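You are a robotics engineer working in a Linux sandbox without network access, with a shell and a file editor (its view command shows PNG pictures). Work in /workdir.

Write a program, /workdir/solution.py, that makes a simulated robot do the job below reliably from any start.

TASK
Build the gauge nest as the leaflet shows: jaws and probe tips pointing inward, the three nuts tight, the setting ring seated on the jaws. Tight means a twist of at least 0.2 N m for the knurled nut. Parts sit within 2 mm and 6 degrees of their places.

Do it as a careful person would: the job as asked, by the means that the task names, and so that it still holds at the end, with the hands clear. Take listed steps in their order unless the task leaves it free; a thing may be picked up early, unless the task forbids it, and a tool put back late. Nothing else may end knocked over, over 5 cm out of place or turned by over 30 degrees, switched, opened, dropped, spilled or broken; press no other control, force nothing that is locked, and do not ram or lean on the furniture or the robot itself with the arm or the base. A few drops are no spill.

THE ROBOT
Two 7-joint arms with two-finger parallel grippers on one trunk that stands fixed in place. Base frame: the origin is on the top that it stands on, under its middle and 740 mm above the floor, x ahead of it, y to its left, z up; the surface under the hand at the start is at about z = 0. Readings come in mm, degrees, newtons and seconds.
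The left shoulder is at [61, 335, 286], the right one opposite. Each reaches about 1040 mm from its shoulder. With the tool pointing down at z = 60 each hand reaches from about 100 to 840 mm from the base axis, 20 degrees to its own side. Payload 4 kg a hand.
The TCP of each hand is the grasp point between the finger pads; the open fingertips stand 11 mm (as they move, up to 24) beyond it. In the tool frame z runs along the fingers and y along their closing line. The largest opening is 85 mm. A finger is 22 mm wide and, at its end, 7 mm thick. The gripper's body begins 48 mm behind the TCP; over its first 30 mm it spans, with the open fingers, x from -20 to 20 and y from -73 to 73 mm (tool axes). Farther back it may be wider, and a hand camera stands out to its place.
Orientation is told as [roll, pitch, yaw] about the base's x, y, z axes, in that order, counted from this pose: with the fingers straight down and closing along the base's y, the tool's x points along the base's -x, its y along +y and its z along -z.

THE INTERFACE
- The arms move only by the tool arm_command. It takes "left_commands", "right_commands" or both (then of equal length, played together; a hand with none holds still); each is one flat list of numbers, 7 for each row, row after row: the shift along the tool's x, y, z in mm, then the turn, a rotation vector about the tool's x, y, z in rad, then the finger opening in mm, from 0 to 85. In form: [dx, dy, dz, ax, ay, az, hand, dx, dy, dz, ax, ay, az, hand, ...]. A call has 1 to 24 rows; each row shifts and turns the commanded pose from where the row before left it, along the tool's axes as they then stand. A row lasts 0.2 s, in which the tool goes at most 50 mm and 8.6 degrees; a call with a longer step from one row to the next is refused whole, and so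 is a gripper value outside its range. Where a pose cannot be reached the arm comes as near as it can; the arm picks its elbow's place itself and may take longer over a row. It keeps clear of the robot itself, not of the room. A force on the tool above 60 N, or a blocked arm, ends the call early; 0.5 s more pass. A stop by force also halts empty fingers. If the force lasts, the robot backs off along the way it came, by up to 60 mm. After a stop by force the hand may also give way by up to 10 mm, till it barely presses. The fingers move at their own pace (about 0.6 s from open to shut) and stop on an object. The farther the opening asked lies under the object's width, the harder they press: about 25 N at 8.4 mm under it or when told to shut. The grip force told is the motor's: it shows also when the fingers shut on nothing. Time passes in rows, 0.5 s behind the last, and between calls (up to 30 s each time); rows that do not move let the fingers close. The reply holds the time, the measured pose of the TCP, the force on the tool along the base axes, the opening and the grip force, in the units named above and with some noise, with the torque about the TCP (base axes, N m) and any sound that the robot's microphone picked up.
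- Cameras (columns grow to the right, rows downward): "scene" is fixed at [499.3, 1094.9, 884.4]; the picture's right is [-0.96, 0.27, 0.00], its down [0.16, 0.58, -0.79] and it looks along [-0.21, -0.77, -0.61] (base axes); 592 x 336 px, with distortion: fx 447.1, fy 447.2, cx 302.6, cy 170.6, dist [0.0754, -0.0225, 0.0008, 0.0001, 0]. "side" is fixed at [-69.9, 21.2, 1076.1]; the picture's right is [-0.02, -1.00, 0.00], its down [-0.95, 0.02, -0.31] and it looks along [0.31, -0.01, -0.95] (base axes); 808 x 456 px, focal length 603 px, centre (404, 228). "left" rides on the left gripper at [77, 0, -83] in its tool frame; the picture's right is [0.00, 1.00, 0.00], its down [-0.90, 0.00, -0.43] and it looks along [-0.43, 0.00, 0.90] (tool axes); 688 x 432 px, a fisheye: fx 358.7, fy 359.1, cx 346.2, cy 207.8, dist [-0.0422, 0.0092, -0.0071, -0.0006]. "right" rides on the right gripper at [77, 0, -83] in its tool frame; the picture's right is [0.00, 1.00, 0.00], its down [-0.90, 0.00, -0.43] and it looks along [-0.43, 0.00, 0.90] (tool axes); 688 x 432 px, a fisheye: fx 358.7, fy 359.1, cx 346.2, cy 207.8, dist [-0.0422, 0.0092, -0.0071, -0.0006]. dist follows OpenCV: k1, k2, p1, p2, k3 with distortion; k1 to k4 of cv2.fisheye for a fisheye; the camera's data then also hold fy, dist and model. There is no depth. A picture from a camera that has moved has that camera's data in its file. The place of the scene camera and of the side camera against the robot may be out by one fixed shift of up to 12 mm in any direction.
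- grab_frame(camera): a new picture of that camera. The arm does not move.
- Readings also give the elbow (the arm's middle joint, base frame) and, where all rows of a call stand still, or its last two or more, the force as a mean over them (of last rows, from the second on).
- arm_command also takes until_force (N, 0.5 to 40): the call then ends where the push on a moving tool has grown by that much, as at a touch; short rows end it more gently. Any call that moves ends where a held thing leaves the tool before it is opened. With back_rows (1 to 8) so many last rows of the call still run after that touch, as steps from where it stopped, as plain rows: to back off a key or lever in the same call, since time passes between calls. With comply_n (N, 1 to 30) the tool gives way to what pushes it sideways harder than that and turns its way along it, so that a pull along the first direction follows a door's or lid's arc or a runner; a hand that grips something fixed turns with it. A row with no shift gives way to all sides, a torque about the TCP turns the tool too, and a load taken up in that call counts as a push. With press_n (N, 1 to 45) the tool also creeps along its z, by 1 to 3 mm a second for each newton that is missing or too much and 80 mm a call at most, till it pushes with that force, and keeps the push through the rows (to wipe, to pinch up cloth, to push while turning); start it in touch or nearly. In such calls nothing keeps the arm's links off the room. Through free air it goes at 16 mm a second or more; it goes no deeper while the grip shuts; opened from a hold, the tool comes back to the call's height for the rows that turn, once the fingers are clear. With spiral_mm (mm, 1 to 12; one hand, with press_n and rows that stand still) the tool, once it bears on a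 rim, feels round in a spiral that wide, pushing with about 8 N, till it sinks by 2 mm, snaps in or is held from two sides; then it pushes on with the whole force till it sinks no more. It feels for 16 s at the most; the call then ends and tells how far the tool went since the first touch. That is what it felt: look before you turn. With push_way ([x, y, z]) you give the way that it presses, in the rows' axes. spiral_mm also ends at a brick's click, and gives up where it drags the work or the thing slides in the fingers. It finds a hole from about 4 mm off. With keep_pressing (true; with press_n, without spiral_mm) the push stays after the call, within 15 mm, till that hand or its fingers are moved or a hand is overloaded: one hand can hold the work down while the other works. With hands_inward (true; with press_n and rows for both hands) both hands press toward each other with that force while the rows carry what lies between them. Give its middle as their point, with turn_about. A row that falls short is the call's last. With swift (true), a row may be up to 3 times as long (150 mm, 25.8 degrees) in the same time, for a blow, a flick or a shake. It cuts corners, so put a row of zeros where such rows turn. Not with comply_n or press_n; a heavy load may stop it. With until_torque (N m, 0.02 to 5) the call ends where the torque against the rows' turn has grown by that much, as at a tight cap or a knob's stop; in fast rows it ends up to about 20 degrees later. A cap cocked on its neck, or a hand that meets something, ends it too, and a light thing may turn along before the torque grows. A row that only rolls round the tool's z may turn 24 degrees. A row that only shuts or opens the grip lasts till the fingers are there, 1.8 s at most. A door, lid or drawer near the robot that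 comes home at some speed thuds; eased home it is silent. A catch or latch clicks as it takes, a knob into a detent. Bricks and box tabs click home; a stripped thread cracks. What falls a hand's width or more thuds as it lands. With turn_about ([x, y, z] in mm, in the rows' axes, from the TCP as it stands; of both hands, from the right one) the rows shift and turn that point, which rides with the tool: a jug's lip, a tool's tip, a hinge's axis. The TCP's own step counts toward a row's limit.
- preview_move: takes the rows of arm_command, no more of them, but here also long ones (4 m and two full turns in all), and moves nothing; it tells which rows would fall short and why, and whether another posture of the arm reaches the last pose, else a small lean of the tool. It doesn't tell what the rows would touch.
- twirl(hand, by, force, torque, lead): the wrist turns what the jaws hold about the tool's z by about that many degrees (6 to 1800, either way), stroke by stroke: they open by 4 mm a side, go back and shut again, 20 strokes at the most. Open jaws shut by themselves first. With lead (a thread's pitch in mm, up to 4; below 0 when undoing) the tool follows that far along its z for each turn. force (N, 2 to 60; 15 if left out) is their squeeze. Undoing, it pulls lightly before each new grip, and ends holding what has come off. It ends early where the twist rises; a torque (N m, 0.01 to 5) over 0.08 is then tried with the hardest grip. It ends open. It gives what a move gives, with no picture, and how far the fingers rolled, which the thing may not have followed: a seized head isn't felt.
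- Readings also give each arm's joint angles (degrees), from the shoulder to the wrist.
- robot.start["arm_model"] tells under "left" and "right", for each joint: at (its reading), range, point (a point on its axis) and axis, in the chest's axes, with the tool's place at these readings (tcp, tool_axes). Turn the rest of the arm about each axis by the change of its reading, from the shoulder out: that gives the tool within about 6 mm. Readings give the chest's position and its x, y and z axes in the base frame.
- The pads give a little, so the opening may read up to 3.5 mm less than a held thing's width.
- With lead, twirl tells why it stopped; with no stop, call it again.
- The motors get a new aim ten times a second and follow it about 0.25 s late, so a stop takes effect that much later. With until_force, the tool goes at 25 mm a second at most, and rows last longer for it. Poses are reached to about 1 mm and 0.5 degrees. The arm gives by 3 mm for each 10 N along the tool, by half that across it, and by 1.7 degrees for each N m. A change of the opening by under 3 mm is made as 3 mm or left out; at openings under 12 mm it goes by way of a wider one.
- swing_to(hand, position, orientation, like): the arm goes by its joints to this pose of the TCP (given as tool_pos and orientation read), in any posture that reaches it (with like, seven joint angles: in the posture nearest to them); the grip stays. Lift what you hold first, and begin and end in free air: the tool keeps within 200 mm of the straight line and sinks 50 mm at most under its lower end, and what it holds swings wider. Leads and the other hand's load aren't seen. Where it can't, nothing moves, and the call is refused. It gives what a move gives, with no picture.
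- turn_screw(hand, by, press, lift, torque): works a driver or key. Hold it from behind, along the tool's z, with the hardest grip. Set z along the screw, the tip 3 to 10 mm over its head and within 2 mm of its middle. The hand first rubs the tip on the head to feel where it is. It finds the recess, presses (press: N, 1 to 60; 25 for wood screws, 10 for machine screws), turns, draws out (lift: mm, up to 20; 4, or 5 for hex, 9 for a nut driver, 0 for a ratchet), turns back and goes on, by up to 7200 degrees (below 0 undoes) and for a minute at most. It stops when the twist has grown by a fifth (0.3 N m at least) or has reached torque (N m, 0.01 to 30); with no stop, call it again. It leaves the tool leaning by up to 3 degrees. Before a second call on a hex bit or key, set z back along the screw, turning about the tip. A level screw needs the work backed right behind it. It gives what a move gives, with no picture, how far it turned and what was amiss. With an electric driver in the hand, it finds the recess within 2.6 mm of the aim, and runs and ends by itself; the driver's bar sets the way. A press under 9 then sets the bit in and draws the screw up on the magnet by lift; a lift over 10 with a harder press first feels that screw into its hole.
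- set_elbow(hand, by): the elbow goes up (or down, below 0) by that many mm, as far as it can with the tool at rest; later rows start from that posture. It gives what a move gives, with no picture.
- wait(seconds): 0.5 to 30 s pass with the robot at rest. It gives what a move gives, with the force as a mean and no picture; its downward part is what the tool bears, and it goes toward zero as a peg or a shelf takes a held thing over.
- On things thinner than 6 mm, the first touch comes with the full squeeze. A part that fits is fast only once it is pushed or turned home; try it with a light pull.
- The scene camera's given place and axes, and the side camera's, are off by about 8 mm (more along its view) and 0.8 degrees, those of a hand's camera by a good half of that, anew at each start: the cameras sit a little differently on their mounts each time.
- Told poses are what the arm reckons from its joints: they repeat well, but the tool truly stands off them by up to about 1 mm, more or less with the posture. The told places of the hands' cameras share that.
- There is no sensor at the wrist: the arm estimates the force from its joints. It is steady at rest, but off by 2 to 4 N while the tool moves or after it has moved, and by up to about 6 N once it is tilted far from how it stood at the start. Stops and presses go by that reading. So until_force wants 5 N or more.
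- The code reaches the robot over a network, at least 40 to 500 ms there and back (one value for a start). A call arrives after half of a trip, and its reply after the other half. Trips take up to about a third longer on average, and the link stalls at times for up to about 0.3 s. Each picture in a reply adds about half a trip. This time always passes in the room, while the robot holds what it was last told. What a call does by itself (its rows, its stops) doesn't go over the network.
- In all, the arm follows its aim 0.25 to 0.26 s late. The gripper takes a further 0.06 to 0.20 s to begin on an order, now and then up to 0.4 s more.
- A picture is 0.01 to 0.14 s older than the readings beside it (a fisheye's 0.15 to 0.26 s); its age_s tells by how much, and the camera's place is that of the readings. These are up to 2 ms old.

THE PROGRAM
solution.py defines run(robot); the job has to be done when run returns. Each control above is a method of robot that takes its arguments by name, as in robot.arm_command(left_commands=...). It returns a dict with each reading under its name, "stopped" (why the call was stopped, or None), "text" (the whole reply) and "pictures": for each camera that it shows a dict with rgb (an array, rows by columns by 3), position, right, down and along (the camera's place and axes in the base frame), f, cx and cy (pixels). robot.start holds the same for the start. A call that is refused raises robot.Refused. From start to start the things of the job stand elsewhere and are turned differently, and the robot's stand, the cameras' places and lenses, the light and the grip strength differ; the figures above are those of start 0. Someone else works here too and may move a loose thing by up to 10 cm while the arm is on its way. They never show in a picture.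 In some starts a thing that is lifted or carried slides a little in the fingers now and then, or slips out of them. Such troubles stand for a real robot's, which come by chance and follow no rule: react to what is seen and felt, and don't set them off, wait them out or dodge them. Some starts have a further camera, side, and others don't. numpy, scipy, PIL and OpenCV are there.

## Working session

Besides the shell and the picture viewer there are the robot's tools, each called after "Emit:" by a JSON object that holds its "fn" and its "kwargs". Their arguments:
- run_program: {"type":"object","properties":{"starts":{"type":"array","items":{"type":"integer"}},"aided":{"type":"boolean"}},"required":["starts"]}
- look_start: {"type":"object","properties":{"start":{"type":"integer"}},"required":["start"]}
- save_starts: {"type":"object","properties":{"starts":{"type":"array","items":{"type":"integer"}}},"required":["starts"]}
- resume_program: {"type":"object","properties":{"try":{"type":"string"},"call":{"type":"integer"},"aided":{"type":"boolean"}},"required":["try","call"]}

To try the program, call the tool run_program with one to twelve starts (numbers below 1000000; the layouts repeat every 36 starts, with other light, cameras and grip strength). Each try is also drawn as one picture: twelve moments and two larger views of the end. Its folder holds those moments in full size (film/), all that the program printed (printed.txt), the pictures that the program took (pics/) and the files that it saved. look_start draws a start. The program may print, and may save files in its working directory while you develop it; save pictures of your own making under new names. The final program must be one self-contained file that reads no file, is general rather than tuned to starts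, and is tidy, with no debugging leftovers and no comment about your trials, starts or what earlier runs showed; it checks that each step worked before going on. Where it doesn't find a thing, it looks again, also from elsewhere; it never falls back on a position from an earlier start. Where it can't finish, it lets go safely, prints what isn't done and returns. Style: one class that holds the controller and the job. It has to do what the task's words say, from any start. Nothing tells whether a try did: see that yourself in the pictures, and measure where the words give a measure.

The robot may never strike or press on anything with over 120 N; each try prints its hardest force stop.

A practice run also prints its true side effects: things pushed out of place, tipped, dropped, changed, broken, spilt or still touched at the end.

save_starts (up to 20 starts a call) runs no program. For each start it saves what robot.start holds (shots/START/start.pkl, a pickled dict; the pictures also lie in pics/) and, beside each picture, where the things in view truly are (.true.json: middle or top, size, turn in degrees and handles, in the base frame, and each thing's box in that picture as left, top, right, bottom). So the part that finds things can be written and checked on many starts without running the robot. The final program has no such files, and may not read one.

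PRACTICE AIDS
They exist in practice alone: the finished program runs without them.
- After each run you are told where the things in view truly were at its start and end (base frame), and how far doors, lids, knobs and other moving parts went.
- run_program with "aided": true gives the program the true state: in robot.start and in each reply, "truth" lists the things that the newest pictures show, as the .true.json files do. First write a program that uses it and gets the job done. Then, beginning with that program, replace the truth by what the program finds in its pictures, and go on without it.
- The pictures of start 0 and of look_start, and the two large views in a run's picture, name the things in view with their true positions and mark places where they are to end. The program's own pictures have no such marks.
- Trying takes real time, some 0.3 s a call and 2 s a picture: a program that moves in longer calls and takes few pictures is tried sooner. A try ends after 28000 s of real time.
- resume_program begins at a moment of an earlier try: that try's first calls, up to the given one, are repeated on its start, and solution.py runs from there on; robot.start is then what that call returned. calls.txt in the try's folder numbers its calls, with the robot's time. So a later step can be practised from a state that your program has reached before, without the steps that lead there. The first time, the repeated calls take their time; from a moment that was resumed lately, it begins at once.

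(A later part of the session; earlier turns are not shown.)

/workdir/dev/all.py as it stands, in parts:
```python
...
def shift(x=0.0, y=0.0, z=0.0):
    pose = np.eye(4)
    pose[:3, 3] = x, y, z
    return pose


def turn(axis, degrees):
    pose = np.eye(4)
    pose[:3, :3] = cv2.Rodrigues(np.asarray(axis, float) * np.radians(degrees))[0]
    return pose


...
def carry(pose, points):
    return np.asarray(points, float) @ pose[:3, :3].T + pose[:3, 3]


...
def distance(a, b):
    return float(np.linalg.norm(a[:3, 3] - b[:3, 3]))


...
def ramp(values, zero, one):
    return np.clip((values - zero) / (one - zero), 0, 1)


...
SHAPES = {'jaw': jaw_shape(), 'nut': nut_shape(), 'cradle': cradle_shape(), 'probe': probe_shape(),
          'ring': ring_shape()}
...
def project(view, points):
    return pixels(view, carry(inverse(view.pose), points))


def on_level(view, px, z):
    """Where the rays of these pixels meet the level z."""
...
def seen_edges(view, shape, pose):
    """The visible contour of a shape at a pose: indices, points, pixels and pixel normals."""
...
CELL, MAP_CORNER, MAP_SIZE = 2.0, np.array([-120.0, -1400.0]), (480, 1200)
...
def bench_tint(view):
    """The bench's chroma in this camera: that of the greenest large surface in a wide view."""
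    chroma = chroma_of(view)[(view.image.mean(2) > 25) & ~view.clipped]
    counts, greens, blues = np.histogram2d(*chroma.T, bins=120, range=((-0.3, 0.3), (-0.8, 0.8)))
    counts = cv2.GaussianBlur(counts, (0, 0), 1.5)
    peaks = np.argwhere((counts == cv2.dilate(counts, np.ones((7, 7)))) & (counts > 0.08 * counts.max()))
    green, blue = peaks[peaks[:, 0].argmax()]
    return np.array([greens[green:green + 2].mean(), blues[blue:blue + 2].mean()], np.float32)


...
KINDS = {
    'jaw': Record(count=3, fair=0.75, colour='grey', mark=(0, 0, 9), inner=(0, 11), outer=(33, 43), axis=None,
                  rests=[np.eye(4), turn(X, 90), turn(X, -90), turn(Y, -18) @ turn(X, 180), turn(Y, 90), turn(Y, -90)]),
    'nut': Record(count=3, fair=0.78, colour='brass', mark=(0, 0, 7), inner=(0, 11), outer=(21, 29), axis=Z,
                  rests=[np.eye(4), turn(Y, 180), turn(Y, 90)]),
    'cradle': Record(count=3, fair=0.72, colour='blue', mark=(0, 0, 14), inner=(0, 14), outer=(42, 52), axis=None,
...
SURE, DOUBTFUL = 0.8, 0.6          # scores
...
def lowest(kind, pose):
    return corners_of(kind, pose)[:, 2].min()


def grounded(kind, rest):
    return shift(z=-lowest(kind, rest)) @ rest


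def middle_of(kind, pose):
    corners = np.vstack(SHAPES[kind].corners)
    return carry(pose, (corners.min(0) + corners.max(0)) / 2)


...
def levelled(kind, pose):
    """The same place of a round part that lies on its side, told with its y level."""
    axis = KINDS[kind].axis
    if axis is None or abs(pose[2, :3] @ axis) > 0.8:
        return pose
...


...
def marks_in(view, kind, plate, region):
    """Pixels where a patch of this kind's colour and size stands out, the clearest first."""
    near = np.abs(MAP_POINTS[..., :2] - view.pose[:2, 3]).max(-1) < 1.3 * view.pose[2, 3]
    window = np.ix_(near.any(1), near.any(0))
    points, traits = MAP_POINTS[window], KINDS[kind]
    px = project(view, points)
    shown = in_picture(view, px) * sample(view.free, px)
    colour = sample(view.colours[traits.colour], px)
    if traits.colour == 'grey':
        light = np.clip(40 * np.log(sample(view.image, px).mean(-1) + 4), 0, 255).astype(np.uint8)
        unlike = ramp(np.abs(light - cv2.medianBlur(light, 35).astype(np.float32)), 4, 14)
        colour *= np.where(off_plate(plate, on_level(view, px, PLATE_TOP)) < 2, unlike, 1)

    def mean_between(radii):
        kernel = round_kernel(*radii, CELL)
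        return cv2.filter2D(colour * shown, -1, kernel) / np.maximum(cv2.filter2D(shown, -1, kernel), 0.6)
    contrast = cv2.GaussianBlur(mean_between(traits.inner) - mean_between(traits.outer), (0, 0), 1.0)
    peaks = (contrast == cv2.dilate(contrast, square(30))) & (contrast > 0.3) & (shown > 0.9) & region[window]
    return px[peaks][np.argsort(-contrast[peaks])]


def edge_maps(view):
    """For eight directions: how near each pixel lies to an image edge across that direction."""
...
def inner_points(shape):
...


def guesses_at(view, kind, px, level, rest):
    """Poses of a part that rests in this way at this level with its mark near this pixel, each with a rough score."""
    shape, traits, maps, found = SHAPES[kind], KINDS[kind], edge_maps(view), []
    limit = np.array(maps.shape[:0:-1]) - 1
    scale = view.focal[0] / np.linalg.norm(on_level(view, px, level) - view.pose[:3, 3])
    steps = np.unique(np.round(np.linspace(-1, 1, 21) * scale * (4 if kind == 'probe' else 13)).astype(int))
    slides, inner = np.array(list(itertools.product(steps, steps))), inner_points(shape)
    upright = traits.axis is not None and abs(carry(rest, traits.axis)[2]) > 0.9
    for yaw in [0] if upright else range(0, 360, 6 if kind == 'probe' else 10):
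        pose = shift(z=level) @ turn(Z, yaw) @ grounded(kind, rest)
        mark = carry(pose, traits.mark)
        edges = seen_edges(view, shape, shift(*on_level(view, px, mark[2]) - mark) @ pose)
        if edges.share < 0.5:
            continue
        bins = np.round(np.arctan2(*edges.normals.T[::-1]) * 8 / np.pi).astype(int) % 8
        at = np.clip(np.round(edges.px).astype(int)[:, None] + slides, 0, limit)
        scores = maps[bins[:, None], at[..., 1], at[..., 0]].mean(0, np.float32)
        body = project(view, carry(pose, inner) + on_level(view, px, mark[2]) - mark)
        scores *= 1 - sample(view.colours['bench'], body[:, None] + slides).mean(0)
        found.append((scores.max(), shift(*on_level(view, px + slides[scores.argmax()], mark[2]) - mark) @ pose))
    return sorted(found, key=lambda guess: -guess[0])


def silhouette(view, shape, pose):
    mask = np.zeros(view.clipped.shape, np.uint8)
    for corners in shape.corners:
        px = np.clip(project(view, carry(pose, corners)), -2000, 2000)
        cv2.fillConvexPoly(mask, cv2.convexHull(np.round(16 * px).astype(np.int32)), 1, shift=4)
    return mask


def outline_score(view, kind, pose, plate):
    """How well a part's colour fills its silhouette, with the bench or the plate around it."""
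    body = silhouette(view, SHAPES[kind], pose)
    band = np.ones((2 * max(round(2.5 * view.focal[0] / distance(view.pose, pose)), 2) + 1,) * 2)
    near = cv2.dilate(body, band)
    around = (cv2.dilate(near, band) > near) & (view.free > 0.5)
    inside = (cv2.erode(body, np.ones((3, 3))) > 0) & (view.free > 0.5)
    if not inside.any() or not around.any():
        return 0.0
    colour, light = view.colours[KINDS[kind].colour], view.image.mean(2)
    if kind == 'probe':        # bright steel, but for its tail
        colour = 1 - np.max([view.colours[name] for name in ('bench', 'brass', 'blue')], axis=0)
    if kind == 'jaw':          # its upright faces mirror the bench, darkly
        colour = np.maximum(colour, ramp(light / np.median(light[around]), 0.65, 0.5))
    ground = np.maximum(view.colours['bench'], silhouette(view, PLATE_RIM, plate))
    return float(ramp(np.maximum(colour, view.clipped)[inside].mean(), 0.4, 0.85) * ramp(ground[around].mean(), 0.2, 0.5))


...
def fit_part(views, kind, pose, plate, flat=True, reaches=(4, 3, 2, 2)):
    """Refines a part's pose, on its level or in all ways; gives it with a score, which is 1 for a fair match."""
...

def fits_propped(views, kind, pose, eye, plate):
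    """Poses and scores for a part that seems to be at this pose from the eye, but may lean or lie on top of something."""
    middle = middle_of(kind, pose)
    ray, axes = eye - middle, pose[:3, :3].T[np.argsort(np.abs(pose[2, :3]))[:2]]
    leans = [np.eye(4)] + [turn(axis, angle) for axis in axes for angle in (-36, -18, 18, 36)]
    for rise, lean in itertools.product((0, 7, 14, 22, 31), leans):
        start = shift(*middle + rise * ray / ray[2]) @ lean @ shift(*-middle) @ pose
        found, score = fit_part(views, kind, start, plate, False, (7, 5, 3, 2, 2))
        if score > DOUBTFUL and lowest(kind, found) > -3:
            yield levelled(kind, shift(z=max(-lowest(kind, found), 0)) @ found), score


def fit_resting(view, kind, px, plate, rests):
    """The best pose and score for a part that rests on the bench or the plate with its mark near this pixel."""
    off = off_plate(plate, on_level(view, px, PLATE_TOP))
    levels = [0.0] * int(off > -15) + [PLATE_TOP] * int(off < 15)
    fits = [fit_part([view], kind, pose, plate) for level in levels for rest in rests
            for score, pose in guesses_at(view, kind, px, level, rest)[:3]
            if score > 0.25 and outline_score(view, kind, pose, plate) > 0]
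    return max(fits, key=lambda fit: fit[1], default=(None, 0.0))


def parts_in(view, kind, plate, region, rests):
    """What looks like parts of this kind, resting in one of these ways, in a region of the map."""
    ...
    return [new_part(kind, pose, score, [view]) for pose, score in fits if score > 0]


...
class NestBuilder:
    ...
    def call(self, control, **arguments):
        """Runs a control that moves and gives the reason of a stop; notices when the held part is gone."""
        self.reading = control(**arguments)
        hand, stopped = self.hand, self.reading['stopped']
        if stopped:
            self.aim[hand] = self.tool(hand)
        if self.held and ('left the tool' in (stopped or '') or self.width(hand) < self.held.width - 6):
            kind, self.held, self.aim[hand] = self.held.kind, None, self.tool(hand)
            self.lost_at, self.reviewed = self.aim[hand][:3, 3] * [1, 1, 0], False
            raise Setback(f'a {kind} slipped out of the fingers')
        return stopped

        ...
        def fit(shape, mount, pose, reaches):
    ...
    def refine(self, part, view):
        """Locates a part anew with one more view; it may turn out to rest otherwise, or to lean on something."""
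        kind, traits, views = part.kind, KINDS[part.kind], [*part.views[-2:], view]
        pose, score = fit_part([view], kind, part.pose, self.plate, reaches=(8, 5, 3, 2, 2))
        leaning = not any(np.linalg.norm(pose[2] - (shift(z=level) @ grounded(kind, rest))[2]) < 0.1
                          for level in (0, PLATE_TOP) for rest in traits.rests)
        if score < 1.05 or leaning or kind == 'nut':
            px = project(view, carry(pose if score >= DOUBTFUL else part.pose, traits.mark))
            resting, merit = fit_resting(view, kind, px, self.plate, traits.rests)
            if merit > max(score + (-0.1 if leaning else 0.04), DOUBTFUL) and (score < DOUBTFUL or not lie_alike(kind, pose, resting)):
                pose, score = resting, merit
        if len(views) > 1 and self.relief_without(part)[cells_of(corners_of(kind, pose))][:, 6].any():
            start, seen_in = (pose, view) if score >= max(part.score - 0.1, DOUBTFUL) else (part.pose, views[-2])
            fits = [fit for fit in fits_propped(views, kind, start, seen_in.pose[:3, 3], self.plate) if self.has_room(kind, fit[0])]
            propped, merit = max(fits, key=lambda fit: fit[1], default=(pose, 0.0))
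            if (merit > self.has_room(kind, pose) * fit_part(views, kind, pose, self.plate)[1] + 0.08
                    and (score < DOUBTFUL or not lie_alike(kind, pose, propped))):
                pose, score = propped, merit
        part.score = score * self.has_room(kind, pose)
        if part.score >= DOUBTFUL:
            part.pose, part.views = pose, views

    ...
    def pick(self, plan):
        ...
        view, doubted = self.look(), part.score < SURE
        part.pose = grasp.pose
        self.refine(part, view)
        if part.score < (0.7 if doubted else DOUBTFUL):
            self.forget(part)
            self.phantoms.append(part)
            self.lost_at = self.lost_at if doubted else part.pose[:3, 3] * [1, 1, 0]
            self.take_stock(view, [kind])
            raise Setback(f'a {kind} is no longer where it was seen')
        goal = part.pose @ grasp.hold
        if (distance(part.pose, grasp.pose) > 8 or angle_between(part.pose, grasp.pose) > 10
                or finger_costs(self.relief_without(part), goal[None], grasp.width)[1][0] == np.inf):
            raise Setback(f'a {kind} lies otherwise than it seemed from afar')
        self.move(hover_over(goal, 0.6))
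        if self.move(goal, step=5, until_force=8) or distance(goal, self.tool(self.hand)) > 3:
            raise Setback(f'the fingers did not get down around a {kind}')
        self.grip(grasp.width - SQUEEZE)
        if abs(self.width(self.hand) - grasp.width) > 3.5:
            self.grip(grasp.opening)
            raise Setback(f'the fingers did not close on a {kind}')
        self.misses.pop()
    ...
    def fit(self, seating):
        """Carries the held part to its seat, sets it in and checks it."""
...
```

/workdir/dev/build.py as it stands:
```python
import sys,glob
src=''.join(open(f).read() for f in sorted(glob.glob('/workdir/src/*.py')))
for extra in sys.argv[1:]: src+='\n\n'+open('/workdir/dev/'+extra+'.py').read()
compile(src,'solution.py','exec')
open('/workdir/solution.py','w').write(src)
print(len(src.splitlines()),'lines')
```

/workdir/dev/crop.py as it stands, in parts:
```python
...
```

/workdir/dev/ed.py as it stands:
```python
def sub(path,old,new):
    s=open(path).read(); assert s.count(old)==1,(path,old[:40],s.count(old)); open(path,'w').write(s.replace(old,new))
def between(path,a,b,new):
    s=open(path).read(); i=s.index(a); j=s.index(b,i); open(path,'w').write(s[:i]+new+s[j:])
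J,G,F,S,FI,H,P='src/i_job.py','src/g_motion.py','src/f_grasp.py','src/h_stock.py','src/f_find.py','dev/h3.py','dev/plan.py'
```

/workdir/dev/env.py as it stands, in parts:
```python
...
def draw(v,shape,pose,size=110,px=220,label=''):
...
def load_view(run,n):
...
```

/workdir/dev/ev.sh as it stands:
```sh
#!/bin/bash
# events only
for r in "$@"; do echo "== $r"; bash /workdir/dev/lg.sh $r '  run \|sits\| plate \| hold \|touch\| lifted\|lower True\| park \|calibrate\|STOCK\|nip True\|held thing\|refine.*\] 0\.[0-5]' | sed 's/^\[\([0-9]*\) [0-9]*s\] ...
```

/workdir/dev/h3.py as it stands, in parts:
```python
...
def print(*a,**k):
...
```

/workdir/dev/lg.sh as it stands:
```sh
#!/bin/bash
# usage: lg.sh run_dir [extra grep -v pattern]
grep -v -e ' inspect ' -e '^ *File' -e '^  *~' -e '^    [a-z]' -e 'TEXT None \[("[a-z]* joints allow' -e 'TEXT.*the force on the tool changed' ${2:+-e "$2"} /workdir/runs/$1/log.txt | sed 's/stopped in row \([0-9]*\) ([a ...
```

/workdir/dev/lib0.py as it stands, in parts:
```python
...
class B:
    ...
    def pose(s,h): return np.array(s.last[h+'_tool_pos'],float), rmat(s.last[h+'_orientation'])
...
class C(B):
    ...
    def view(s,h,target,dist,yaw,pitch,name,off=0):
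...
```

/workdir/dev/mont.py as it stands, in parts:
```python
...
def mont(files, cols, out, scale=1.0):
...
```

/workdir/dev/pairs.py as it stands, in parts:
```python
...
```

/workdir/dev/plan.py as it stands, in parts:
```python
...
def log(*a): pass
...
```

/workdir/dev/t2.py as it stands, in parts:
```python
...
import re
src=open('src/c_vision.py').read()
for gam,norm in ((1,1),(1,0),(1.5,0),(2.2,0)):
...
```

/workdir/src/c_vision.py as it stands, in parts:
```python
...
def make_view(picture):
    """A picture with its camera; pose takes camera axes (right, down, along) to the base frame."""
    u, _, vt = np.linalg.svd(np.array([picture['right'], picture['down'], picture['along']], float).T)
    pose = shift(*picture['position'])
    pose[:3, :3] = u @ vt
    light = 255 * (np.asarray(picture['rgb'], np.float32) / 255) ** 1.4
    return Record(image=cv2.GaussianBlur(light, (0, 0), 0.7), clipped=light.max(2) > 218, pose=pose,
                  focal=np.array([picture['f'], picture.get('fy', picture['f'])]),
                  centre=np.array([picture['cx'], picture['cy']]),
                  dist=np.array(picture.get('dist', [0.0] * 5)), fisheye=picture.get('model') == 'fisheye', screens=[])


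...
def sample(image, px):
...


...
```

```bash
cd /workdir && grep -n "image.mean(2)" src/*.py | cut -c1-140; cat > dev/q.py <<'EOF'
exec(open('dev/ed.py').read())
s=open(FI).read().replace('view.image.mean(2)','view.light'); open(FI,'w').write(s)
sub('src/c_vision.py','''    return Record(image=cv2.GaussianBlur(light, (0, 0), 0.7), clipped=light.max(2) > 218, pose=pose,
''','''    image = cv2.GaussianBlur(light, (0, 0), 0.7)
    return Record(image=image, light=image.mean(2), clipped=light.max(2) > 218, pose=pose,
''')
sub(FI,'''    colour, light = view.colours[KINDS[kind].colour], view.light
''','''    colour = view.colours[KINDS[kind].colour]
''')
sub(FI,"ramp(light / np.median(light[around])","ramp(view.light / np.median(view.light[around])")
sub(FI,"sample(view.image, px).mean(-1) + 4","sample(view.light, px) + 4")
sub(FI,"80 * np.hypot(*np.gradient(np.log(view.light + 12)))[faces","cv2.magnitude(*np.gradient(80 * np.log(view.light + 12)))[faces")
EOF
python3 dev/q.py
cat > dev/q.py <<'EOF'
exec(open('/workdir/dev/pairs.py').read())
run,kind,ns,pt='030_start67','cradle',(1127,1130),(294,-419,29)
V=[load_view(run,n) for n in ns]; ims=[]; DOUBTFUL=0.1
for v,o in itertools.permutations(V):
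    for f in parts_in(v,kind,v.plate,np.ones(MAP_SIZE,bool),KINDS[kind].rests):
        if np.linalg.norm(f.pose[:2,3]-pt[:2])<40:
            P,sc=max(fits_propped([v,o],kind,f.pose,v.pose[:3,3],v.plate),key=lambda f:f[1]); print(f.score,f.pose[2].round(2),middle_of(kind,P).round(),P[2,:3].round(2),round(sc,2))
            ims+=[draw(v,SHAPES[kind],f.pose,size=150),draw(v,SHAPES[kind],P,size=150),draw(o,SHAPES[kind],P,size=150)]
mont(ims,6,'v/a.png')
EOF
python3 dev/q.py
```

```text
src/f_find.py:11:    chroma = chroma_of(view)[(view.image.mean(2) > 25) & ~view.clipped]
src/f_find.py:23:    return {'bench': bench * ramp(view.image.mean(2), 8, 16) * ~view.clipped,
src/f_find.py:157:        gain = 80 / (12 + cv2.blur(view.image.mean(2), (5, 5)))
src/f_find.py:210:    colour, light = view.colours[KINDS[kind].colour], view.image.mean(2)
src/f_find.py:225:    slopes = 80 * np.hypot(*np.gradient(np.log(view.image.mean(2) + 12)))[faces & (view.free > 0.5)]
0.48266967965496915 [-1.    0.    0.   22.85] [ 284. -422.   30.] [-0.97 -0.03  0.23] 0.31
0.26276631754521185 [-1.    0.    0.   22.85] [ 284. -421.   34.] [-0.99 -0.02 -0.15] 0.26
```

View /workdir/v/a.png

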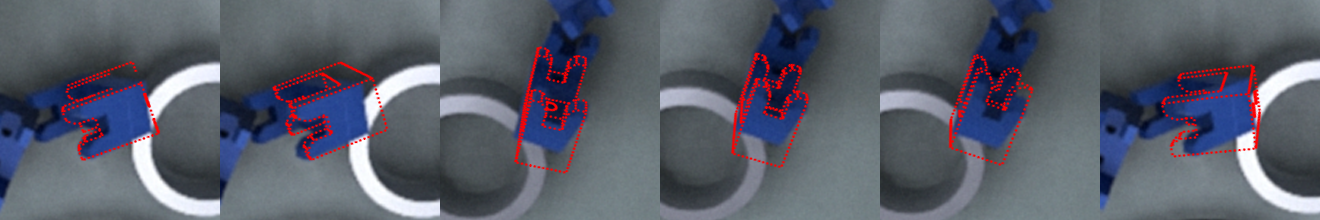

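```bash
cd /workdir && cat > dev/q.py <<'EOF'
exec(open('dev/ed.py').read())
between(FI,'def guesses_at(','def silhouette(','''def slid(view, kind, pose, reach):
    """A pose shifted across the view, within a reach, to where it meets the most edges; with a rough score."""
    maps, edges, middle = edge_maps(view), seen_edges(view, SHAPES[kind], pose), middle_of(kind, pose)
    if edges.share < 0.5:
        return pose, 0.0
    steps = np.unique(np.round(np.linspace(-reach, reach, 21) * view.focal[0] / distance(view.pose, pose)).astype(int))
    slides = np.dstack(np.meshgrid(steps, steps)).reshape(-1, 2)
    bins = np.round(np.arctan2(*edges.normals.T[::-1]) * 8 / np.pi).astype(int) % 8
    at = np.clip(np.round(edges.px).astype(int)[:, None] + slides, 0, np.array(maps.shape[:0:-1]) - 1)
    scores = maps[bins[:, None], at[..., 1], at[..., 0]].mean(0, np.float32)
    body = project(view, carry(pose, inner_points(SHAPES[kind])))
    scores *= 1 - sample(view.colours['bench'], body[:, None] + slides).mean(0)
    return shift(*on_level(view, project(view, middle) + slides[scores.argmax()], middle[2]) - middle) @ pose, scores.max()


def best_of(fits, count):
    """The best few of some pairs of a pose and a score."""
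    return sorted(fits, key=lambda fit: -fit[1])[:count]


def guesses_at(view, kind, px, level, rest):
    """Poses of a part that rests in this way at this level with its mark near this pixel, each with a rough score."""
    traits, rest = KINDS[kind], shift(z=level) @ grounded(kind, rest)
    upright = traits.axis is not None and abs(rest[2, :3] @ traits.axis) > 0.9
    for yaw in [0] if upright else range(0, 360, 6 if kind == 'probe' else 10):
        mark = carry(turn(Z, yaw) @ rest, traits.mark)
        yield slid(view, kind, shift(*on_level(view, px, mark[2]) - mark) @ turn(Z, yaw) @ rest, 4 if kind == 'probe' else 13)


''')
between(FI,'def fits_propped(','def fit_resting(','''def fits_propped(views, kind, pose, seen_in, plate):
    """Poses and scores for a part that seems to be at this pose in one view, but may lean or lie on top of something."""
    middle, tilts = middle_of(kind, pose), range(-45, 46, 15)
    leans = [(*tilt, yaw) for tilt in itertools.product(tilts, tilts) for yaw in (-12, 0, 12) if np.hypot(*tilt) < 50]
    guesses = [slid(seen_in, kind, shift(*middle) @ turn(lean, 1) @ shift(*-middle) @ pose, 10) for lean in leans]
    ray = seen_in.pose[:3, 3] - middle
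    for (guess, _), rise in itertools.product([(pose, 0), *best_of(guesses, 7)], (0, 7, 14, 22, 31)):
        found, score = fit_part(views, kind, shift(*rise * ray / ray[2]) @ guess, plate, False, (7, 5, 3, 2, 2))
        if score > DOUBTFUL and lowest(kind, found) > -3:
            yield levelled(kind, shift(z=max(-lowest(kind, found), 0)) @ found), score


''')
sub(FI,"for score, pose in guesses_at(view, kind, px, level, rest)[:3]","for pose, score in best_of(guesses_at(view, kind, px, level, rest), 3)")
sub(S,"fits_propped(views, kind, start, seen_in.pose[:3, 3], self.plate)","fits_propped(views, kind, start, seen_in, self.plate)")
EOF
python3 dev/q.py
cat > dev/q.py <<'EOF'
exec(open('/workdir/dev/pairs.py').read())
ims=[]; DOUBTFUL=0.1
for run,kind,ns,pt in (('030_start67','cradle',(1127,1130),(294,-419,29)),('030_start63','probe',(437,440),(346,-328,40)),('030_start66','nut',(184,187),(332,-4,11)),('030_start69','nut',(147,150),(320,-562,22))):
  V=[load_view(run,n) for n in ns]
  for v,o in itertools.permutations(V):
    for f in parts_in(v,kind,v.plate,np.ones(MAP_SIZE,bool),KINDS[kind].rests):
        if np.linalg.norm(f.pose[:2,3]-pt[:2])<40:
            t=time.time(); P,sc=max(fits_propped([v,o],kind,f.pose,v,v.plate),key=lambda f:f[1]); print(round(f.score,2),f.pose[2].round(2),(middle_of(kind,P)-pt).round(),P[2,:3].round(2),round(sc,2),round(time.time()-t,1))
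            ims+=[draw(v,SHAPES[kind],f.pose,size=130,px=180),draw(v,SHAPES[kind],P,size=130,px=180),draw(o,SHAPES[kind],P,size=130,px=180)]
mont(ims,6,'v/a.png')
EOF
python3 dev/q.py
```

```text
0.53 [-1.    0.    0.   22.85] [1. 0. 1.] [-0.8 -0.   0.6] 1.08 2.0
0.27 [-1.    0.    0.   22.85] [1. 0. 1.] [-0.8 -0.   0.6] 1.08 2.1
1.25 [ 0.   0.   1.  18.9] [0. 0. 1.] [-0.34  0.    0.94] 1.38 2.6
1.12 [ 0.   0.   1.  18.9] [ 1. -1. -3.] [ 0.28 -0.    0.96] 0.98 2.5
1.14 [-0.  0. -1. 14.] [ 11. -20.  -4.] [ 0.   -0.03 -1.  ] 1.27 1.7
0.69 [-1.   0.   0.  12.7] [-2.  1.  2.] [-0.64 -0.   -0.77] 0.76 1.7
1.33 [-0.  0. -1. 14.] [ 11. -20.  -4.] [ 0.01 -0.02 -1.  ] 1.27 1.7
0.86 [-0.  0. -1. 26.] [ 1. -1.  3.] [ 0.31 -0.17 -0.94] 0.89 1.8
0.69 [-0.  0. -1. 26.] [ 0. -1.  3.] [ 0.12  0.32 -0.94] 0.93 1.7
```

View /workdir/v/a.png

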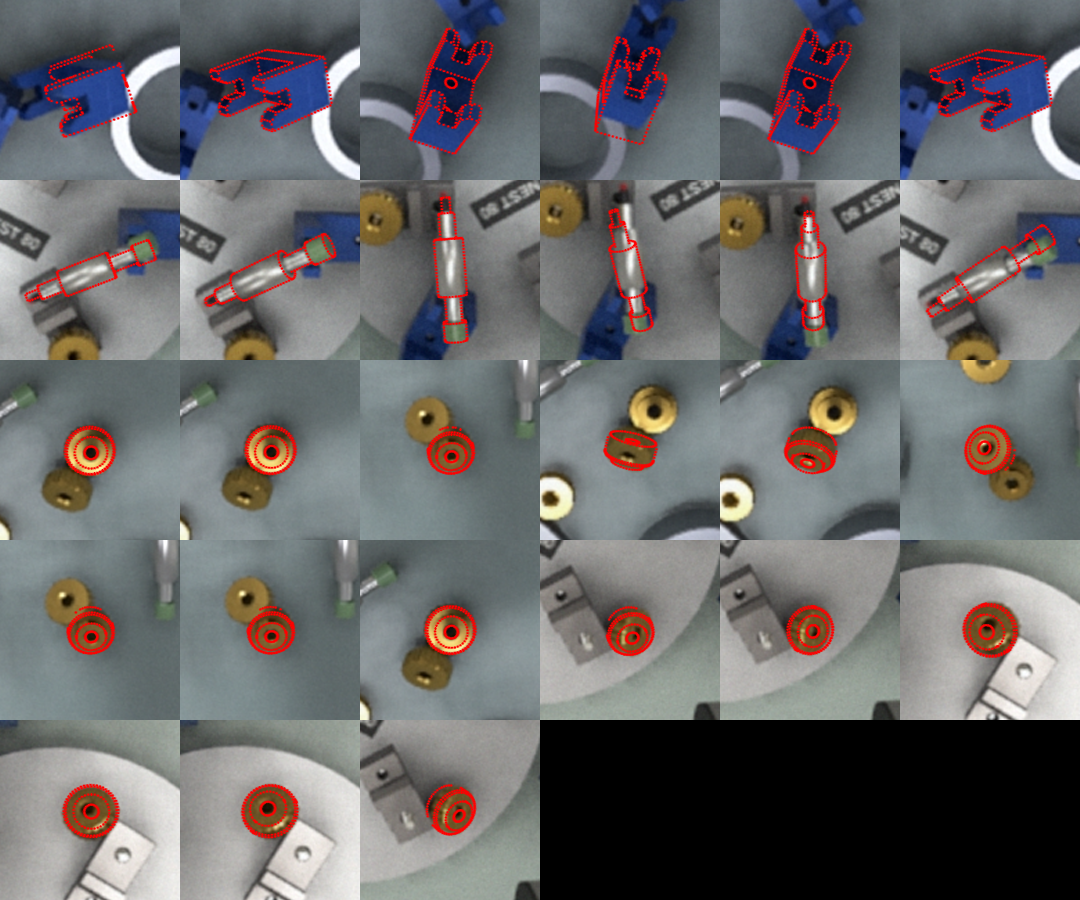

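```bash
cd /workdir && python3 dev/build.py base h3 && python3 -m pyflakes solution.py 2>/dev/null | head
```

```text
2215 lines
```

Emit:
{"fn": "run_program", "kwargs": {"starts": [70,71,72,73,74,75,76,77], "aided": true}}

```text
start 70: the program ran to its end; ended at 1785 s after 772 calls; force stops 0; side effects: none; picture: runs/031_start70/film.png
truly, at the start (base frame, mm): stepped jaw middle [442.0, 351.0, 12.0], turned 23.0 degrees; probe cradle middle [269.0, -273.0, 18.0], turned 165.0 degrees; gauge probe middle [517.0, -178.0, 7.0], turned 57.0 degrees; stepped jaw middle [332.0, 428.0, 12.0], turned -166.0 degrees; probe cradle middle [373.0, 80.0, 18.0], turned 53.0 degrees; gauge probe middle [468.0, 59.0, 7.0], turned -151.0 degrees; stepped jaw middle [154.0, 230.0, 12.0], turned -82.0 degrees; probe cradle middle [172.0, 108.0, 18.0], turned 17.0 degrees; gauge probe middle [310.0, -381.0, 7.0], turned -131.0 degrees; setting ring middle [152.0, -5.0, 13.0], turned 125.0 degrees; knurled nut middle [379.0, -41.0, 7.0], turned 67.0 degrees; knurled nut middle [439.0, -80.0, 7.0], turned 157.0 degrees; knurled nut middle [467.0, -279.0, 7.0], turned -122.0 degrees; rubber boot middle [393.0, 528.0, 35.0], turned 180.0 degrees; leaflet middle [628.0, 91.0, 133.0], turned -88.0 degrees; leaflet middle [587.0, 700.0, 133.0], turned -90.0 degrees
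truly, at the end (base frame, mm): stepped jaw middle [311.0, 166.0, 24.0], turned -120.0 degrees; probe cradle middle [377.0, 145.0, 30.0], turned -60.0 degrees; gauge probe middle [378.0, 143.0, 39.0], turned -60.0 degrees; stepped jaw middle [312.0, 258.0, 24.0], turned 120.0 degrees; probe cradle middle [260.0, 212.0, 30.0], turned 0.0 degrees; gauge probe middle [258.0, 212.0, 39.0], turned 180.0 degrees; stepped jaw middle [390.0, 212.0, 24.0], turned 0.0 degrees; probe cradle middle [377.0, 280.0, 30.0], turned 59.0 degrees; gauge probe middle [378.0, 281.0, 39.0], turned 59.0 degrees; setting ring middle [338.0, 212.0, 39.0], turned 109.0 degrees; knurled nut middle [306.0, 267.0, 39.0], turned 168.0 degrees; knurled nut middle [306.0, 156.0, 39.0], turned -134.0 degrees; knurled nut middle [402.0, 212.0, 39.0], turned -74.0 degrees; probe rest middle [291.0, -184.0, 11.0], turned -93.0 degrees; outer race middle [263.0, 910.0, 13.0], turned -78.0 degrees; steel ball middle [229.0, 553.0, 16.0], turned 180.0 degrees
The gauge nest is built.

start 71: the program ran to its end; ended at 1097 s after 549 calls; force stops 0; side effects: none; picture: runs/031_start71/film.png
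truly, at the start (base frame, mm): stepped jaw middle [427.0, -180.0, 12.0], turned 138.0 degrees; probe cradle middle [380.0, -431.0, 18.0], turned 40.0 degrees; gauge probe middle [287.0, -448.0, 7.0], turned -60.0 degrees; stepped jaw middle [283.0, -162.0, 12.0], turned 11.0 degrees; probe cradle middle [503.0, -742.0, 18.0], turned -125.0 degrees; gauge probe middle [417.0, -622.0, 7.0], turned 70.0 degrees; stepped jaw middle [205.0, -389.0, 12.0], turned -144.0 degrees; probe cradle middle [188.0, -455.0, 18.0], turned 8.0 degrees; gauge probe middle [325.0, -840.0, 7.0], turned -45.0 degrees; setting ring middle [319.0, -578.0, 13.0], turned -165.0 degrees; knurled nut middle [423.0, -536.0, 7.0], turned -93.0 degrees; knurled nut middle [122.0, -713.0, 7.0], turned 172.0 degrees; knurled nut middle [146.0, -638.0, 7.0], turned 91.0 degrees; rubber boot middle [393.0, 28.0, 35.0], turned 180.0 degrees; steel ball middle [297.0, 17.0, 16.0], turned 180.0 degrees; steel ball middle [297.0, 53.0, 16.0], turned 180.0 degrees
truly, at the end (base frame, mm): stepped jaw middle [390.0, -288.0, 24.0], turned 0.0 degrees; probe cradle middle [377.0, -355.0, 30.0], turned -60.0 degrees; gauge probe middle [378.0, -357.0, 39.0], turned -60.0 degrees; stepped jaw middle [311.0, -243.0, 24.0], turned 120.0 degrees; probe cradle middle [260.0, -288.0, 30.0], turned -180.0 degrees; gauge probe middle [378.0, -219.0, 39.0], turned 60.0 degrees; stepped jaw middle [312.0, -334.0, 24.0], turned -120.0 degrees; probe cradle middle [377.0, -220.0, 30.0], turned 60.0 degrees; gauge probe middle [259.0, -288.0, 39.0], turned -180.0 degrees; setting ring middle [338.0, -287.0, 39.0], turned -150.0 degrees; knurled nut middle [306.0, -233.0, 39.0], turned -150.0 degrees; knurled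 nut middle [306.0, -344.0, 39.0], turned 155.0 degrees; knurled nut middle [402.0, -288.0, 39.0], turned 152.0 degrees; ball cage middle [368.0, 410.0, 9.0], turned -98.0 degrees; inner race middle [400.0, 325.0, 17.0], turned -70.0 degrees; outer race middle [263.0, 410.0, 13.0], turned -78.0 degrees
The gauge nest is built.

start 72: the program ran to its end; ended at 1325 s after 637 calls; force stops 0; side effects: none; picture: runs/031_start72/film.png
truly, at the start (base frame, mm): stepped jaw middle [428.0, 194.0, 12.0], turned 126.0 degrees; probe cradle middle [431.0, -290.0, 18.0], turned 56.0 degrees; gauge probe middle [246.0, -345.0, 7.0], turned -158.0 degrees; stepped jaw middle [192.0, 165.0, 12.0], turned 24.0 degrees; probe cradle middle [500.0, -349.0, 18.0], turned 125.0 degrees; gauge probe middle [406.0, -203.0, 7.0], turned -166.0 degrees; stepped jaw middle [280.0, 307.0, 12.0], turned -60.0 degrees; probe cradle middle [124.0, 32.0, 18.0], turned 70.0 degrees; gauge probe middle [301.0, -191.0, 7.0], turned 147.0 degrees; setting ring middle [449.0, -109.0, 13.0], turned 128.0 degrees; knurled nut middle [275.0, 3.0, 7.0], turned -21.0 degrees; knurled nut middle [163.0, -347.0, 7.0], turned -158.0 degrees; knurled nut middle [147.0, -235.0, 7.0], turned -50.0 degrees; rubber boot middle [393.0, 428.0, 35.0], turned 180.0 degrees; leaflet middle [587.0, 600.0, 133.0], turned -90.0 degrees; leaflet middle [626.0, 7.0, 133.0], turned -92.0 degrees
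truly, at the end (base frame, mm): stepped jaw middle [312.0, 66.0, 24.0], turned -119.0 degrees; probe cradle middle [377.0, 179.0, 30.0], turned 60.0 degrees; gauge probe middle [378.0, 43.0, 39.0], turned -59.0 degrees; stepped jaw middle [391.0, 111.0, 24.0], turned -1.0 degrees; probe cradle middle [377.0, 44.0, 30.0], turned 121.0 degrees; gauge probe middle [486.0, -541.0, 7.0], turned -173.0 degrees; stepped jaw middle [312.0, 158.0, 24.0], turned 120.0 degrees; probe cradle middle [260.0, 112.0, 30.0], turned 0.0 degrees; gauge probe middle [259.0, 112.0, 39.0], turned 180.0 degrees; setting ring middle [449.0, -109.0, 13.0], turned 128.0 degrees; knurled nut middle [402.0, 112.0, 39.0], turned 139.0 degrees; knurled nut middle [306.0, 167.0, 39.0], turned -61.0 degrees; knurled nut middle [306.0, 56.0, 39.0], turned 73.0 degrees; outer race middle [263.0, 810.0, 13.0], turned -78.0 degrees; probe rest middle [293.0, -282.0, 11.0], turned -90.0 degrees; dust plug middle [313.0, 895.0, 15.0], turned 180.0 degrees
Not done: 1 x fit a probe; 1 x fit a ring

start 73: the program ran to its end; ended at 1164 s after 569 calls; force stops 0; side effects: none; picture: runs/031_start73/film.png
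truly, at the start (base frame, mm): stepped jaw middle [498.0, 411.0, 12.0], turned -115.0 degrees; probe cradle middle [412.0, -220.0, 18.0], turned -167.0 degrees; gauge probe middle [150.0, -214.0, 7.0], turned 159.0 degrees; stepped jaw middle [375.0, 376.0, 12.0], turned 135.0 degrees; probe cradle middle [464.0, -38.0, 18.0], turned 161.0 degrees; gauge probe middle [210.0, -6.0, 7.0], turned -51.0 degrees; stepped jaw middle [210.0, 380.0, 12.0], turned 173.0 degrees; probe cradle middle [341.0, 43.0, 18.0], turned -90.0 degrees; gauge probe middle [279.0, -265.0, 7.0], turned -133.0 degrees; setting ring middle [93.0, -124.0, 13.0], turned 176.0 degrees; knurled nut middle [370.0, -74.0, 7.0], turned 12.0 degrees; knurled nut middle [478.0, 71.0, 7.0], turned 117.0 degrees; knurled nut middle [299.0, -58.0, 7.0], turned -125.0 degrees; leaflet middle [587.0, 700.0, 133.0], turned -90.0 degrees; rubber boot middle [393.0, 528.0, 35.0], turned 180.0 degrees; leaflet middle [615.0, 69.0, 133.0], turned -89.0 degrees
truly, at the end (base frame, mm): stepped jaw middle [391.0, 212.0, 24.0], turned 1.0 degrees; probe cradle middle [260.0, 212.0, 30.0], turned 180.0 degrees; gauge probe middle [378.0, 144.0, 39.0], turned -60.0 degrees; stepped jaw middle [312.0, 166.0, 24.0], turned -120.0 degrees; probe cradle middle [377.0, 145.0, 30.0], turned -60.0 degrees; gauge probe middle [258.0, 212.0, 39.0], turned 180.0 degrees; stepped jaw middle [312.0, 257.0, 24.0], turned 120.0 degrees; probe cradle middle [377.0, 280.0, 30.0], turned -120.0 degrees; gauge probe middle [378.0, 281.0, 39.0], turned 60.0 degrees; setting ring middle [338.0, 211.0, 39.0], turned 176.0 degrees; knurled nut middle [402.0, 212.0, 39.0], turned 133.0 degrees; knurled nut middle [306.0, 267.0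, 39.0], turned -149.0 degrees; knurled nut middle [306.0, 156.0, 39.0], turned -151.0 degrees; probe rest middle [293.0, -182.0, 11.0], turned -90.0 degrees; outer race middle [263.0, 910.0, 13.0], turned -78.0 degrees; steel ball middle [229.0, 553.0, 16.0], turned 180.0 degrees
The gauge nest is built.

start 74: the program ran to its end; ended at 1998 s after 842 calls; force stops 0; side effects: none; picture: runs/031_start74/film.png
truly, at the start (base frame, mm): stepped jaw middle [176.0, -230.0, 12.0], turned -153.0 degrees; probe cradle middle [157.0, -610.0, 18.0], turned -124.0 degrees; gauge probe middle [266.0, -538.0, 7.0], turned 36.0 degrees; stepped jaw middle [190.0, -132.0, 12.0], turned 129.0 degrees; probe cradle middle [359.0, -484.0, 18.0], turned 114.0 degrees; gauge probe middle [373.0, -771.0, 7.0], turned 141.0 degrees; stepped jaw middle [221.0, -389.0, 12.0], turned 27.0 degrees; probe cradle middle [170.0, -772.0, 18.0], turned 32.0 degrees; gauge probe middle [409.0, -329.0, 19.0], turned 108.0 degrees; setting ring middle [493.0, -795.0, 13.0], turned 4.0 degrees; knurled nut middle [368.0, -548.0, 7.0], turned -165.0 degrees; knurled nut middle [431.0, -643.0, 7.0], turned 110.0 degrees; knurled nut middle [465.0, -389.0, 7.0], turned 40.0 degrees; rubber boot middle [393.0, 28.0, 35.0], turned -180.0 degrees; leaflet middle [587.0, 200.0, 133.0], turned -90.0 degrees; leaflet middle [609.0, -405.0, 133.0], turned -94.0 degrees
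truly, at the end (base frame, mm): stepped jaw middle [312.0, -334.0, 24.0], turned -120.0 degrees; probe cradle middle [260.0, -288.0, 30.0], turned -180.0 degrees; gauge probe middle [258.0, -288.0, 39.0], turned -180.0 degrees; stepped jaw middle [311.0, -242.0, 24.0], turned 120.0 degrees; probe cradle middle [377.0, -356.0, 30.0], turned 120.0 degrees; gauge probe middle [378.0, -358.0, 39.0], turned -60.0 degrees; stepped jaw middle [391.0, -288.0, 24.0], turned 0.0 degrees; probe cradle middle [377.0, -220.0, 30.0], turned 60.0 degrees; gauge probe middle [378.0, -219.0, 39.0], turned 61.0 degrees; setting ring middle [337.0, -287.0, 39.0], turned 19.0 degrees; knurled nut middle [306.0, -343.0, 39.0], turned -159.0 degrees; knurled nut middle [306.0, -233.0, 39.0], turned 113.0 degrees; knurled nut middle [402.0, -288.0, 39.0], turned -108.0 degrees; inner race middle [400.0, 325.0, 17.0], turned -70.0 degrees; cage ring middle [403.0, 237.0, 6.0], turned -180.0 degrees; leaflet middle [587.0, 200.0, 133.0], turned -90.0 degrees
The gauge nest is built.

start 75: the program ran to its end; ended at 1981 s after 897 calls; force stops 0; side effects: none; picture: runs/031_start75/film.png
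truly, at the start (base frame, mm): stepped jaw middle [168.0, -225.0, 12.0], turned -45.0 degrees; probe cradle middle [485.0, -206.0, 18.0], turned -131.0 degrees; gauge probe middle [158.0, -507.0, 7.0], turned -47.0 degrees; stepped jaw middle [175.0, -350.0, 12.0], turned -80.0 degrees; probe cradle middle [453.0, -439.0, 18.0], turned 22.0 degrees; gauge probe middle [382.0, -553.0, 7.0], turned 145.0 degrees; stepped jaw middle [452.0, -134.0, 12.0], turned 80.0 degrees; probe cradle middle [147.0, -777.0, 18.0], turned 110.0 degrees; gauge probe middle [319.0, -772.0, 7.0], turned 110.0 degrees; setting ring middle [300.0, -449.0, 13.0], turned -102.0 degrees; knurled nut middle [59.0, -568.0, 7.0], turned 170.0 degrees; knurled nut middle [442.0, -711.0, 7.0], turned 43.0 degrees; knurled nut middle [280.0, -561.0, 7.0], turned 23.0 degrees; rubber boot middle [393.0, 28.0, 35.0], turned 180.0 degrees; leaflet middle [587.0, 200.0, 133.0], turned -90.0 degrees; leaflet middle [631.0, -414.0, 133.0], turned -89.0 degrees
truly, at the end (base frame, mm): stepped jaw middle [312.0, -334.0, 24.0], turned -120.0 degrees; probe cradle middle [377.0, -356.0, 30.0], turned 120.0 degrees; gauge probe middle [378.0, -219.0, 39.0], turned 60.0 degrees; stepped jaw middle [312.0, -242.0, 24.0], turned 119.0 degrees; probe cradle middle [377.0, -221.0, 30.0], turned 60.0 degrees; gauge probe middle [258.0, -288.0, 39.0], turned 180.0 degrees; stepped jaw middle [391.0, -288.0, 24.0], turned 1.0 degrees; probe cradle middle [260.0, -288.0, 30.0], turned 0.0 degrees; gauge probe middle [378.0, -358.0, 39.0], turned -60.0 degrees; setting ring middle [338.0, -288.0, 39.0], turned -102.0 degrees; knurled nut middle [306.0, -344.0, 39.0], turned 87.0 degrees; knurled nut middle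 [306.0, -233.0, 39.0], turned 43.0 degrees; knurled nut middle [402.0, -288.0, 39.0], turned -33.0 degrees; inner race middle [400.0, 325.0, 17.0], turned -70.0 degrees; ball cage middle [368.0, 410.0, 9.0], turned -98.0 degrees; cage ring middle [403.0, 237.0, 6.0], turned 180.0 degrees
The gauge nest is built.

start 76: the program ran to its end; ended at 1360 s after 648 calls; force stops 0; side effects: none; picture: runs/031_start76/film.png
truly, at the start (base frame, mm): stepped jaw middle [303.0, -349.0, 12.0], turned -93.0 degrees; probe cradle middle [443.0, -777.0, 18.0], turned -134.0 degrees; gauge probe middle [343.0, -698.0, 7.0], turned 177.0 degrees; stepped jaw middle [427.0, -303.0, 12.0], turned -84.0 degrees; probe cradle middle [88.0, -882.0, 18.0], turned -123.0 degrees; gauge probe middle [169.0, -838.0, 7.0], turned 63.0 degrees; stepped jaw middle [206.0, -394.0, 12.0], turned 66.0 degrees; probe cradle middle [362.0, -791.0, 18.0], turned 5.0 degrees; gauge probe middle [340.0, -1093.0, 7.0], turned -7.0 degrees; setting ring middle [133.0, -629.0, 13.0], turned -116.0 degrees; knurled nut middle [389.0, -1006.0, 7.0], turned 36.0 degrees; knurled nut middle [462.0, -631.0, 7.0], turned -24.0 degrees; knurled nut middle [222.0, -734.0, 7.0], turned -35.0 degrees; leaflet middle [587.0, 0.0, 133.0], turned -90.0 degrees; rubber boot middle [393.0, -172.0, 35.0], turned -180.0 degrees; cage ring middle [403.0, 37.0, 6.0], turned -180.0 degrees
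truly, at the end (base frame, mm): stepped jaw middle [311.0, -534.0, 24.0], turned -120.0 degrees; probe cradle middle [377.0, -420.0, 30.0], turned -120.0 degrees; gauge probe middle [258.0, -488.0, 39.0], turned -179.0 degrees; stepped jaw middle [391.0, -488.0, 24.0], turned 0.0 degrees; probe cradle middle [377.0, -555.0, 30.0], turned -60.0 degrees; gauge probe middle [378.0, -418.0, 39.0], turned 60.0 degrees; stepped jaw middle [312.0, -443.0, 24.0], turned 120.0 degrees; probe cradle middle [260.0, -488.0, 30.0], turned -179.0 degrees; gauge probe middle [378.0, -556.0, 39.0], turned -60.0 degrees; setting ring middle [339.0, -488.0, 39.0], turned -71.0 degrees; knurled nut middle [306.0, -433.0, 39.0], turned 86.0 degrees; knurled nut middle [402.0, -488.0, 39.0], turned -94.0 degrees; knurled nut middle [306.0, -543.0, 39.0], turned -66.0 degrees; brake roller middle [128.0, 1056.0, 16.0], turned -90.0 degrees; probe rest middle [293.0, -882.0, 11.0], turned -90.0 degrees; guide rail middle [274.0, 850.0, 12.0], turned -90.0 degrees
The gauge nest is built.

start 77: the program ran to its end; ended at 1464 s after 612 calls; force stops 0; side effects: none; picture: runs/031_start77/film.png
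truly, at the start (base frame, mm): stepped jaw middle [354.0, 382.0, 12.0], turned -26.0 degrees; probe cradle middle [235.0, -6.0, 18.0], turned 38.0 degrees; gauge probe middle [118.0, -182.0, 7.0], turned 72.0 degrees; stepped jaw middle [257.0, 401.0, 12.0], turned 106.0 degrees; probe cradle middle [367.0, 36.0, 18.0], turned -54.0 degrees; gauge probe middle [434.0, -184.0, 7.0], turned 15.0 degrees; stepped jaw middle [462.0, 167.0, 12.0], turned -134.0 degrees; probe cradle middle [424.0, -88.0, 18.0], turned -74.0 degrees; gauge probe middle [464.0, 64.0, 7.0], turned 136.0 degrees; setting ring middle [181.0, 106.0, 13.0], turned -104.0 degrees; knurled nut middle [283.0, -353.0, 7.0], turned 139.0 degrees; knurled nut middle [41.0, -162.0, 7.0], turned 155.0 degrees; knurled nut middle [372.0, -387.0, 7.0], turned -127.0 degrees; leaflet middle [587.0, 700.0, 133.0], turned -90.0 degrees; rubber boot middle [393.0, 528.0, 35.0], turned 180.0 degrees; probe rest middle [293.0, -182.0, 11.0], turned -90.0 degrees
truly, at the end (base frame, mm): stepped jaw middle [391.0, 212.0, 24.0], turned 0.0 degrees; probe cradle middle [377.0, 280.0, 30.0], turned 60.0 degrees; gauge probe middle [377.0, 143.0, 39.0], turned -60.0 degrees; stepped jaw middle [312.0, 258.0, 24.0], turned 120.0 degrees; probe cradle middle [260.0, 212.0, 30.0], turned 0.0 degrees; gauge probe middle [379.0, 281.0, 39.0], turned 60.0 degrees; stepped jaw middle [312.0, 167.0, 24.0], turned -120.0 degrees; probe cradle middle [377.0, 145.0, 30.0], turned -60.0 degrees; gauge probe middle [259.0, 212.0, 39.0], turned -180.0 degrees; setting ring middle [339.0, 211.0, 39.0], turned -74.0 degrees; knurled nut middle [402.0, 212.0, 39.0], turned -38.0 degrees; knurled nut middle [306.0, 156.0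, 39.0], turned 156.0 degrees; knurled nut middle [306.0, 267.0, 39.0], turned -45.0 degrees; probe rest middle [293.0, -182.0, 11.0], turned -90.0 degrees; outer race middle [263.0, 910.0, 13.0], turned -78.0 degrees; steel ball middle [229.0, 553.0, 16.0], turned 180.0 degrees
The gauge nest is built.
```

```bash
cd /workdir; W=100 bash dev/ev.sh 031_start72 | sed -n '/TOSSED probe/,$p' | cut -c1-90 | head -24; for s in 70 71 72 73 74 75 76 77; do echo -n "$s: "; grep -h SETBACK runs/031_start$s/log.txt | sed 's/.*SETBACK //; s/ \[.*//' | sort | uniq -c | awk '{$1=$1; printf "%s; ",$0}' | sed 's/TOSSED/T/g; s/ is no longer where it was seen/ gone/g; s/ lies otherwise than it seemed from afar/ otherwise/g; s/ slipped out of the fingers/ SLIP/g'; grep END runs/031_start$s/log.txt | sed 's/.*cpu/cpu/' | cut -c1-9; done
```

```text
604 ! TOSSED probe [310 -20 111.]
610 rf probe [0.2 -0.1 0 0 0 -0.2] 1.64
616 P left probe [271 -70 7.] tilt 0 w 14 cost 48 seat 2
620 rf probe [0.3 0.4 0 0 0 0.1] 1.35
630 rel [376 45 39.] 2
634 ! no way to grasp a probe x40
637 END ['1 x fit a probe', '1 x fit a ring'] cpu 217.133259681
70: 2 T cradle; 2 T jaw; 2 T nut; 1 T probe; 1 T ring; 1 a jaw gone; 1 a jaw otherwise; 2 a jaw SLIP; 1 a nut otherwise; 1 a ring SLIP; 1 no way to grasp a nut; 1 the fingers did not close on a jaw; 1 the fingers did not get down around a nut; cpu 252.7
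71: 2 T cradle; 2 T jaw; 2 T nut; 1 T probe; 1 a nut gone; 1 the fingers did not close on a nut; cpu 134.9
72: 2 T cradle; 2 T jaw; 2 T nut; 1 T probe; 1 a nut otherwise; 1 a probe gone; 4 no way to grasp a cradle; 40 no way to grasp a probe; cpu 217.1
73: 2 T cradle; 2 T jaw; 2 T nut; 1 T probe; 1 a nut otherwise; cpu 170.7
74: 2 T cradle; 2 T jaw; 2 T nut; 1 T probe; 1 a cradle gone; 1 a jaw gone; 2 a nut otherwise; 1 a probe gone; 2 a probe otherwise; 12 no way to grasp a jaw; 1 no way to grasp a probe; 2 the fingers did not close on a probe; cpu 306.7
75: 2 T cradle; 2 T jaw; 2 T nut; 1 T probe; 4 a cradle otherwise; 1 a cradle SLIP; 2 a jaw otherwise; 3 a nut otherwise; 1 a nut SLIP; 2 a probe gone; 6 no way to grasp a cradle; 1 no way to grasp a nut; 1 the fingers did not close on a jaw; 1 the fingers did not close on a nut; 1 the fingers did not get down around a nut; cpu 377.7
76: 2 T cradle; 2 T jaw; 2 T nut; 1 T probe; 1 a jaw gone; 1 a probe has left its seat; 1 a probe otherwise; 2 no way to grasp a cradle; 1 no way to grasp a probe; 1 the fingers did not get down around a jaw; cpu 224.4
77: 2 T cradle; 2 T jaw; 2 T nut; 1 T probe; 1 a jaw gone; 3 a nut otherwise; 1 no clear way for the right arm; cpu 318.2
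```

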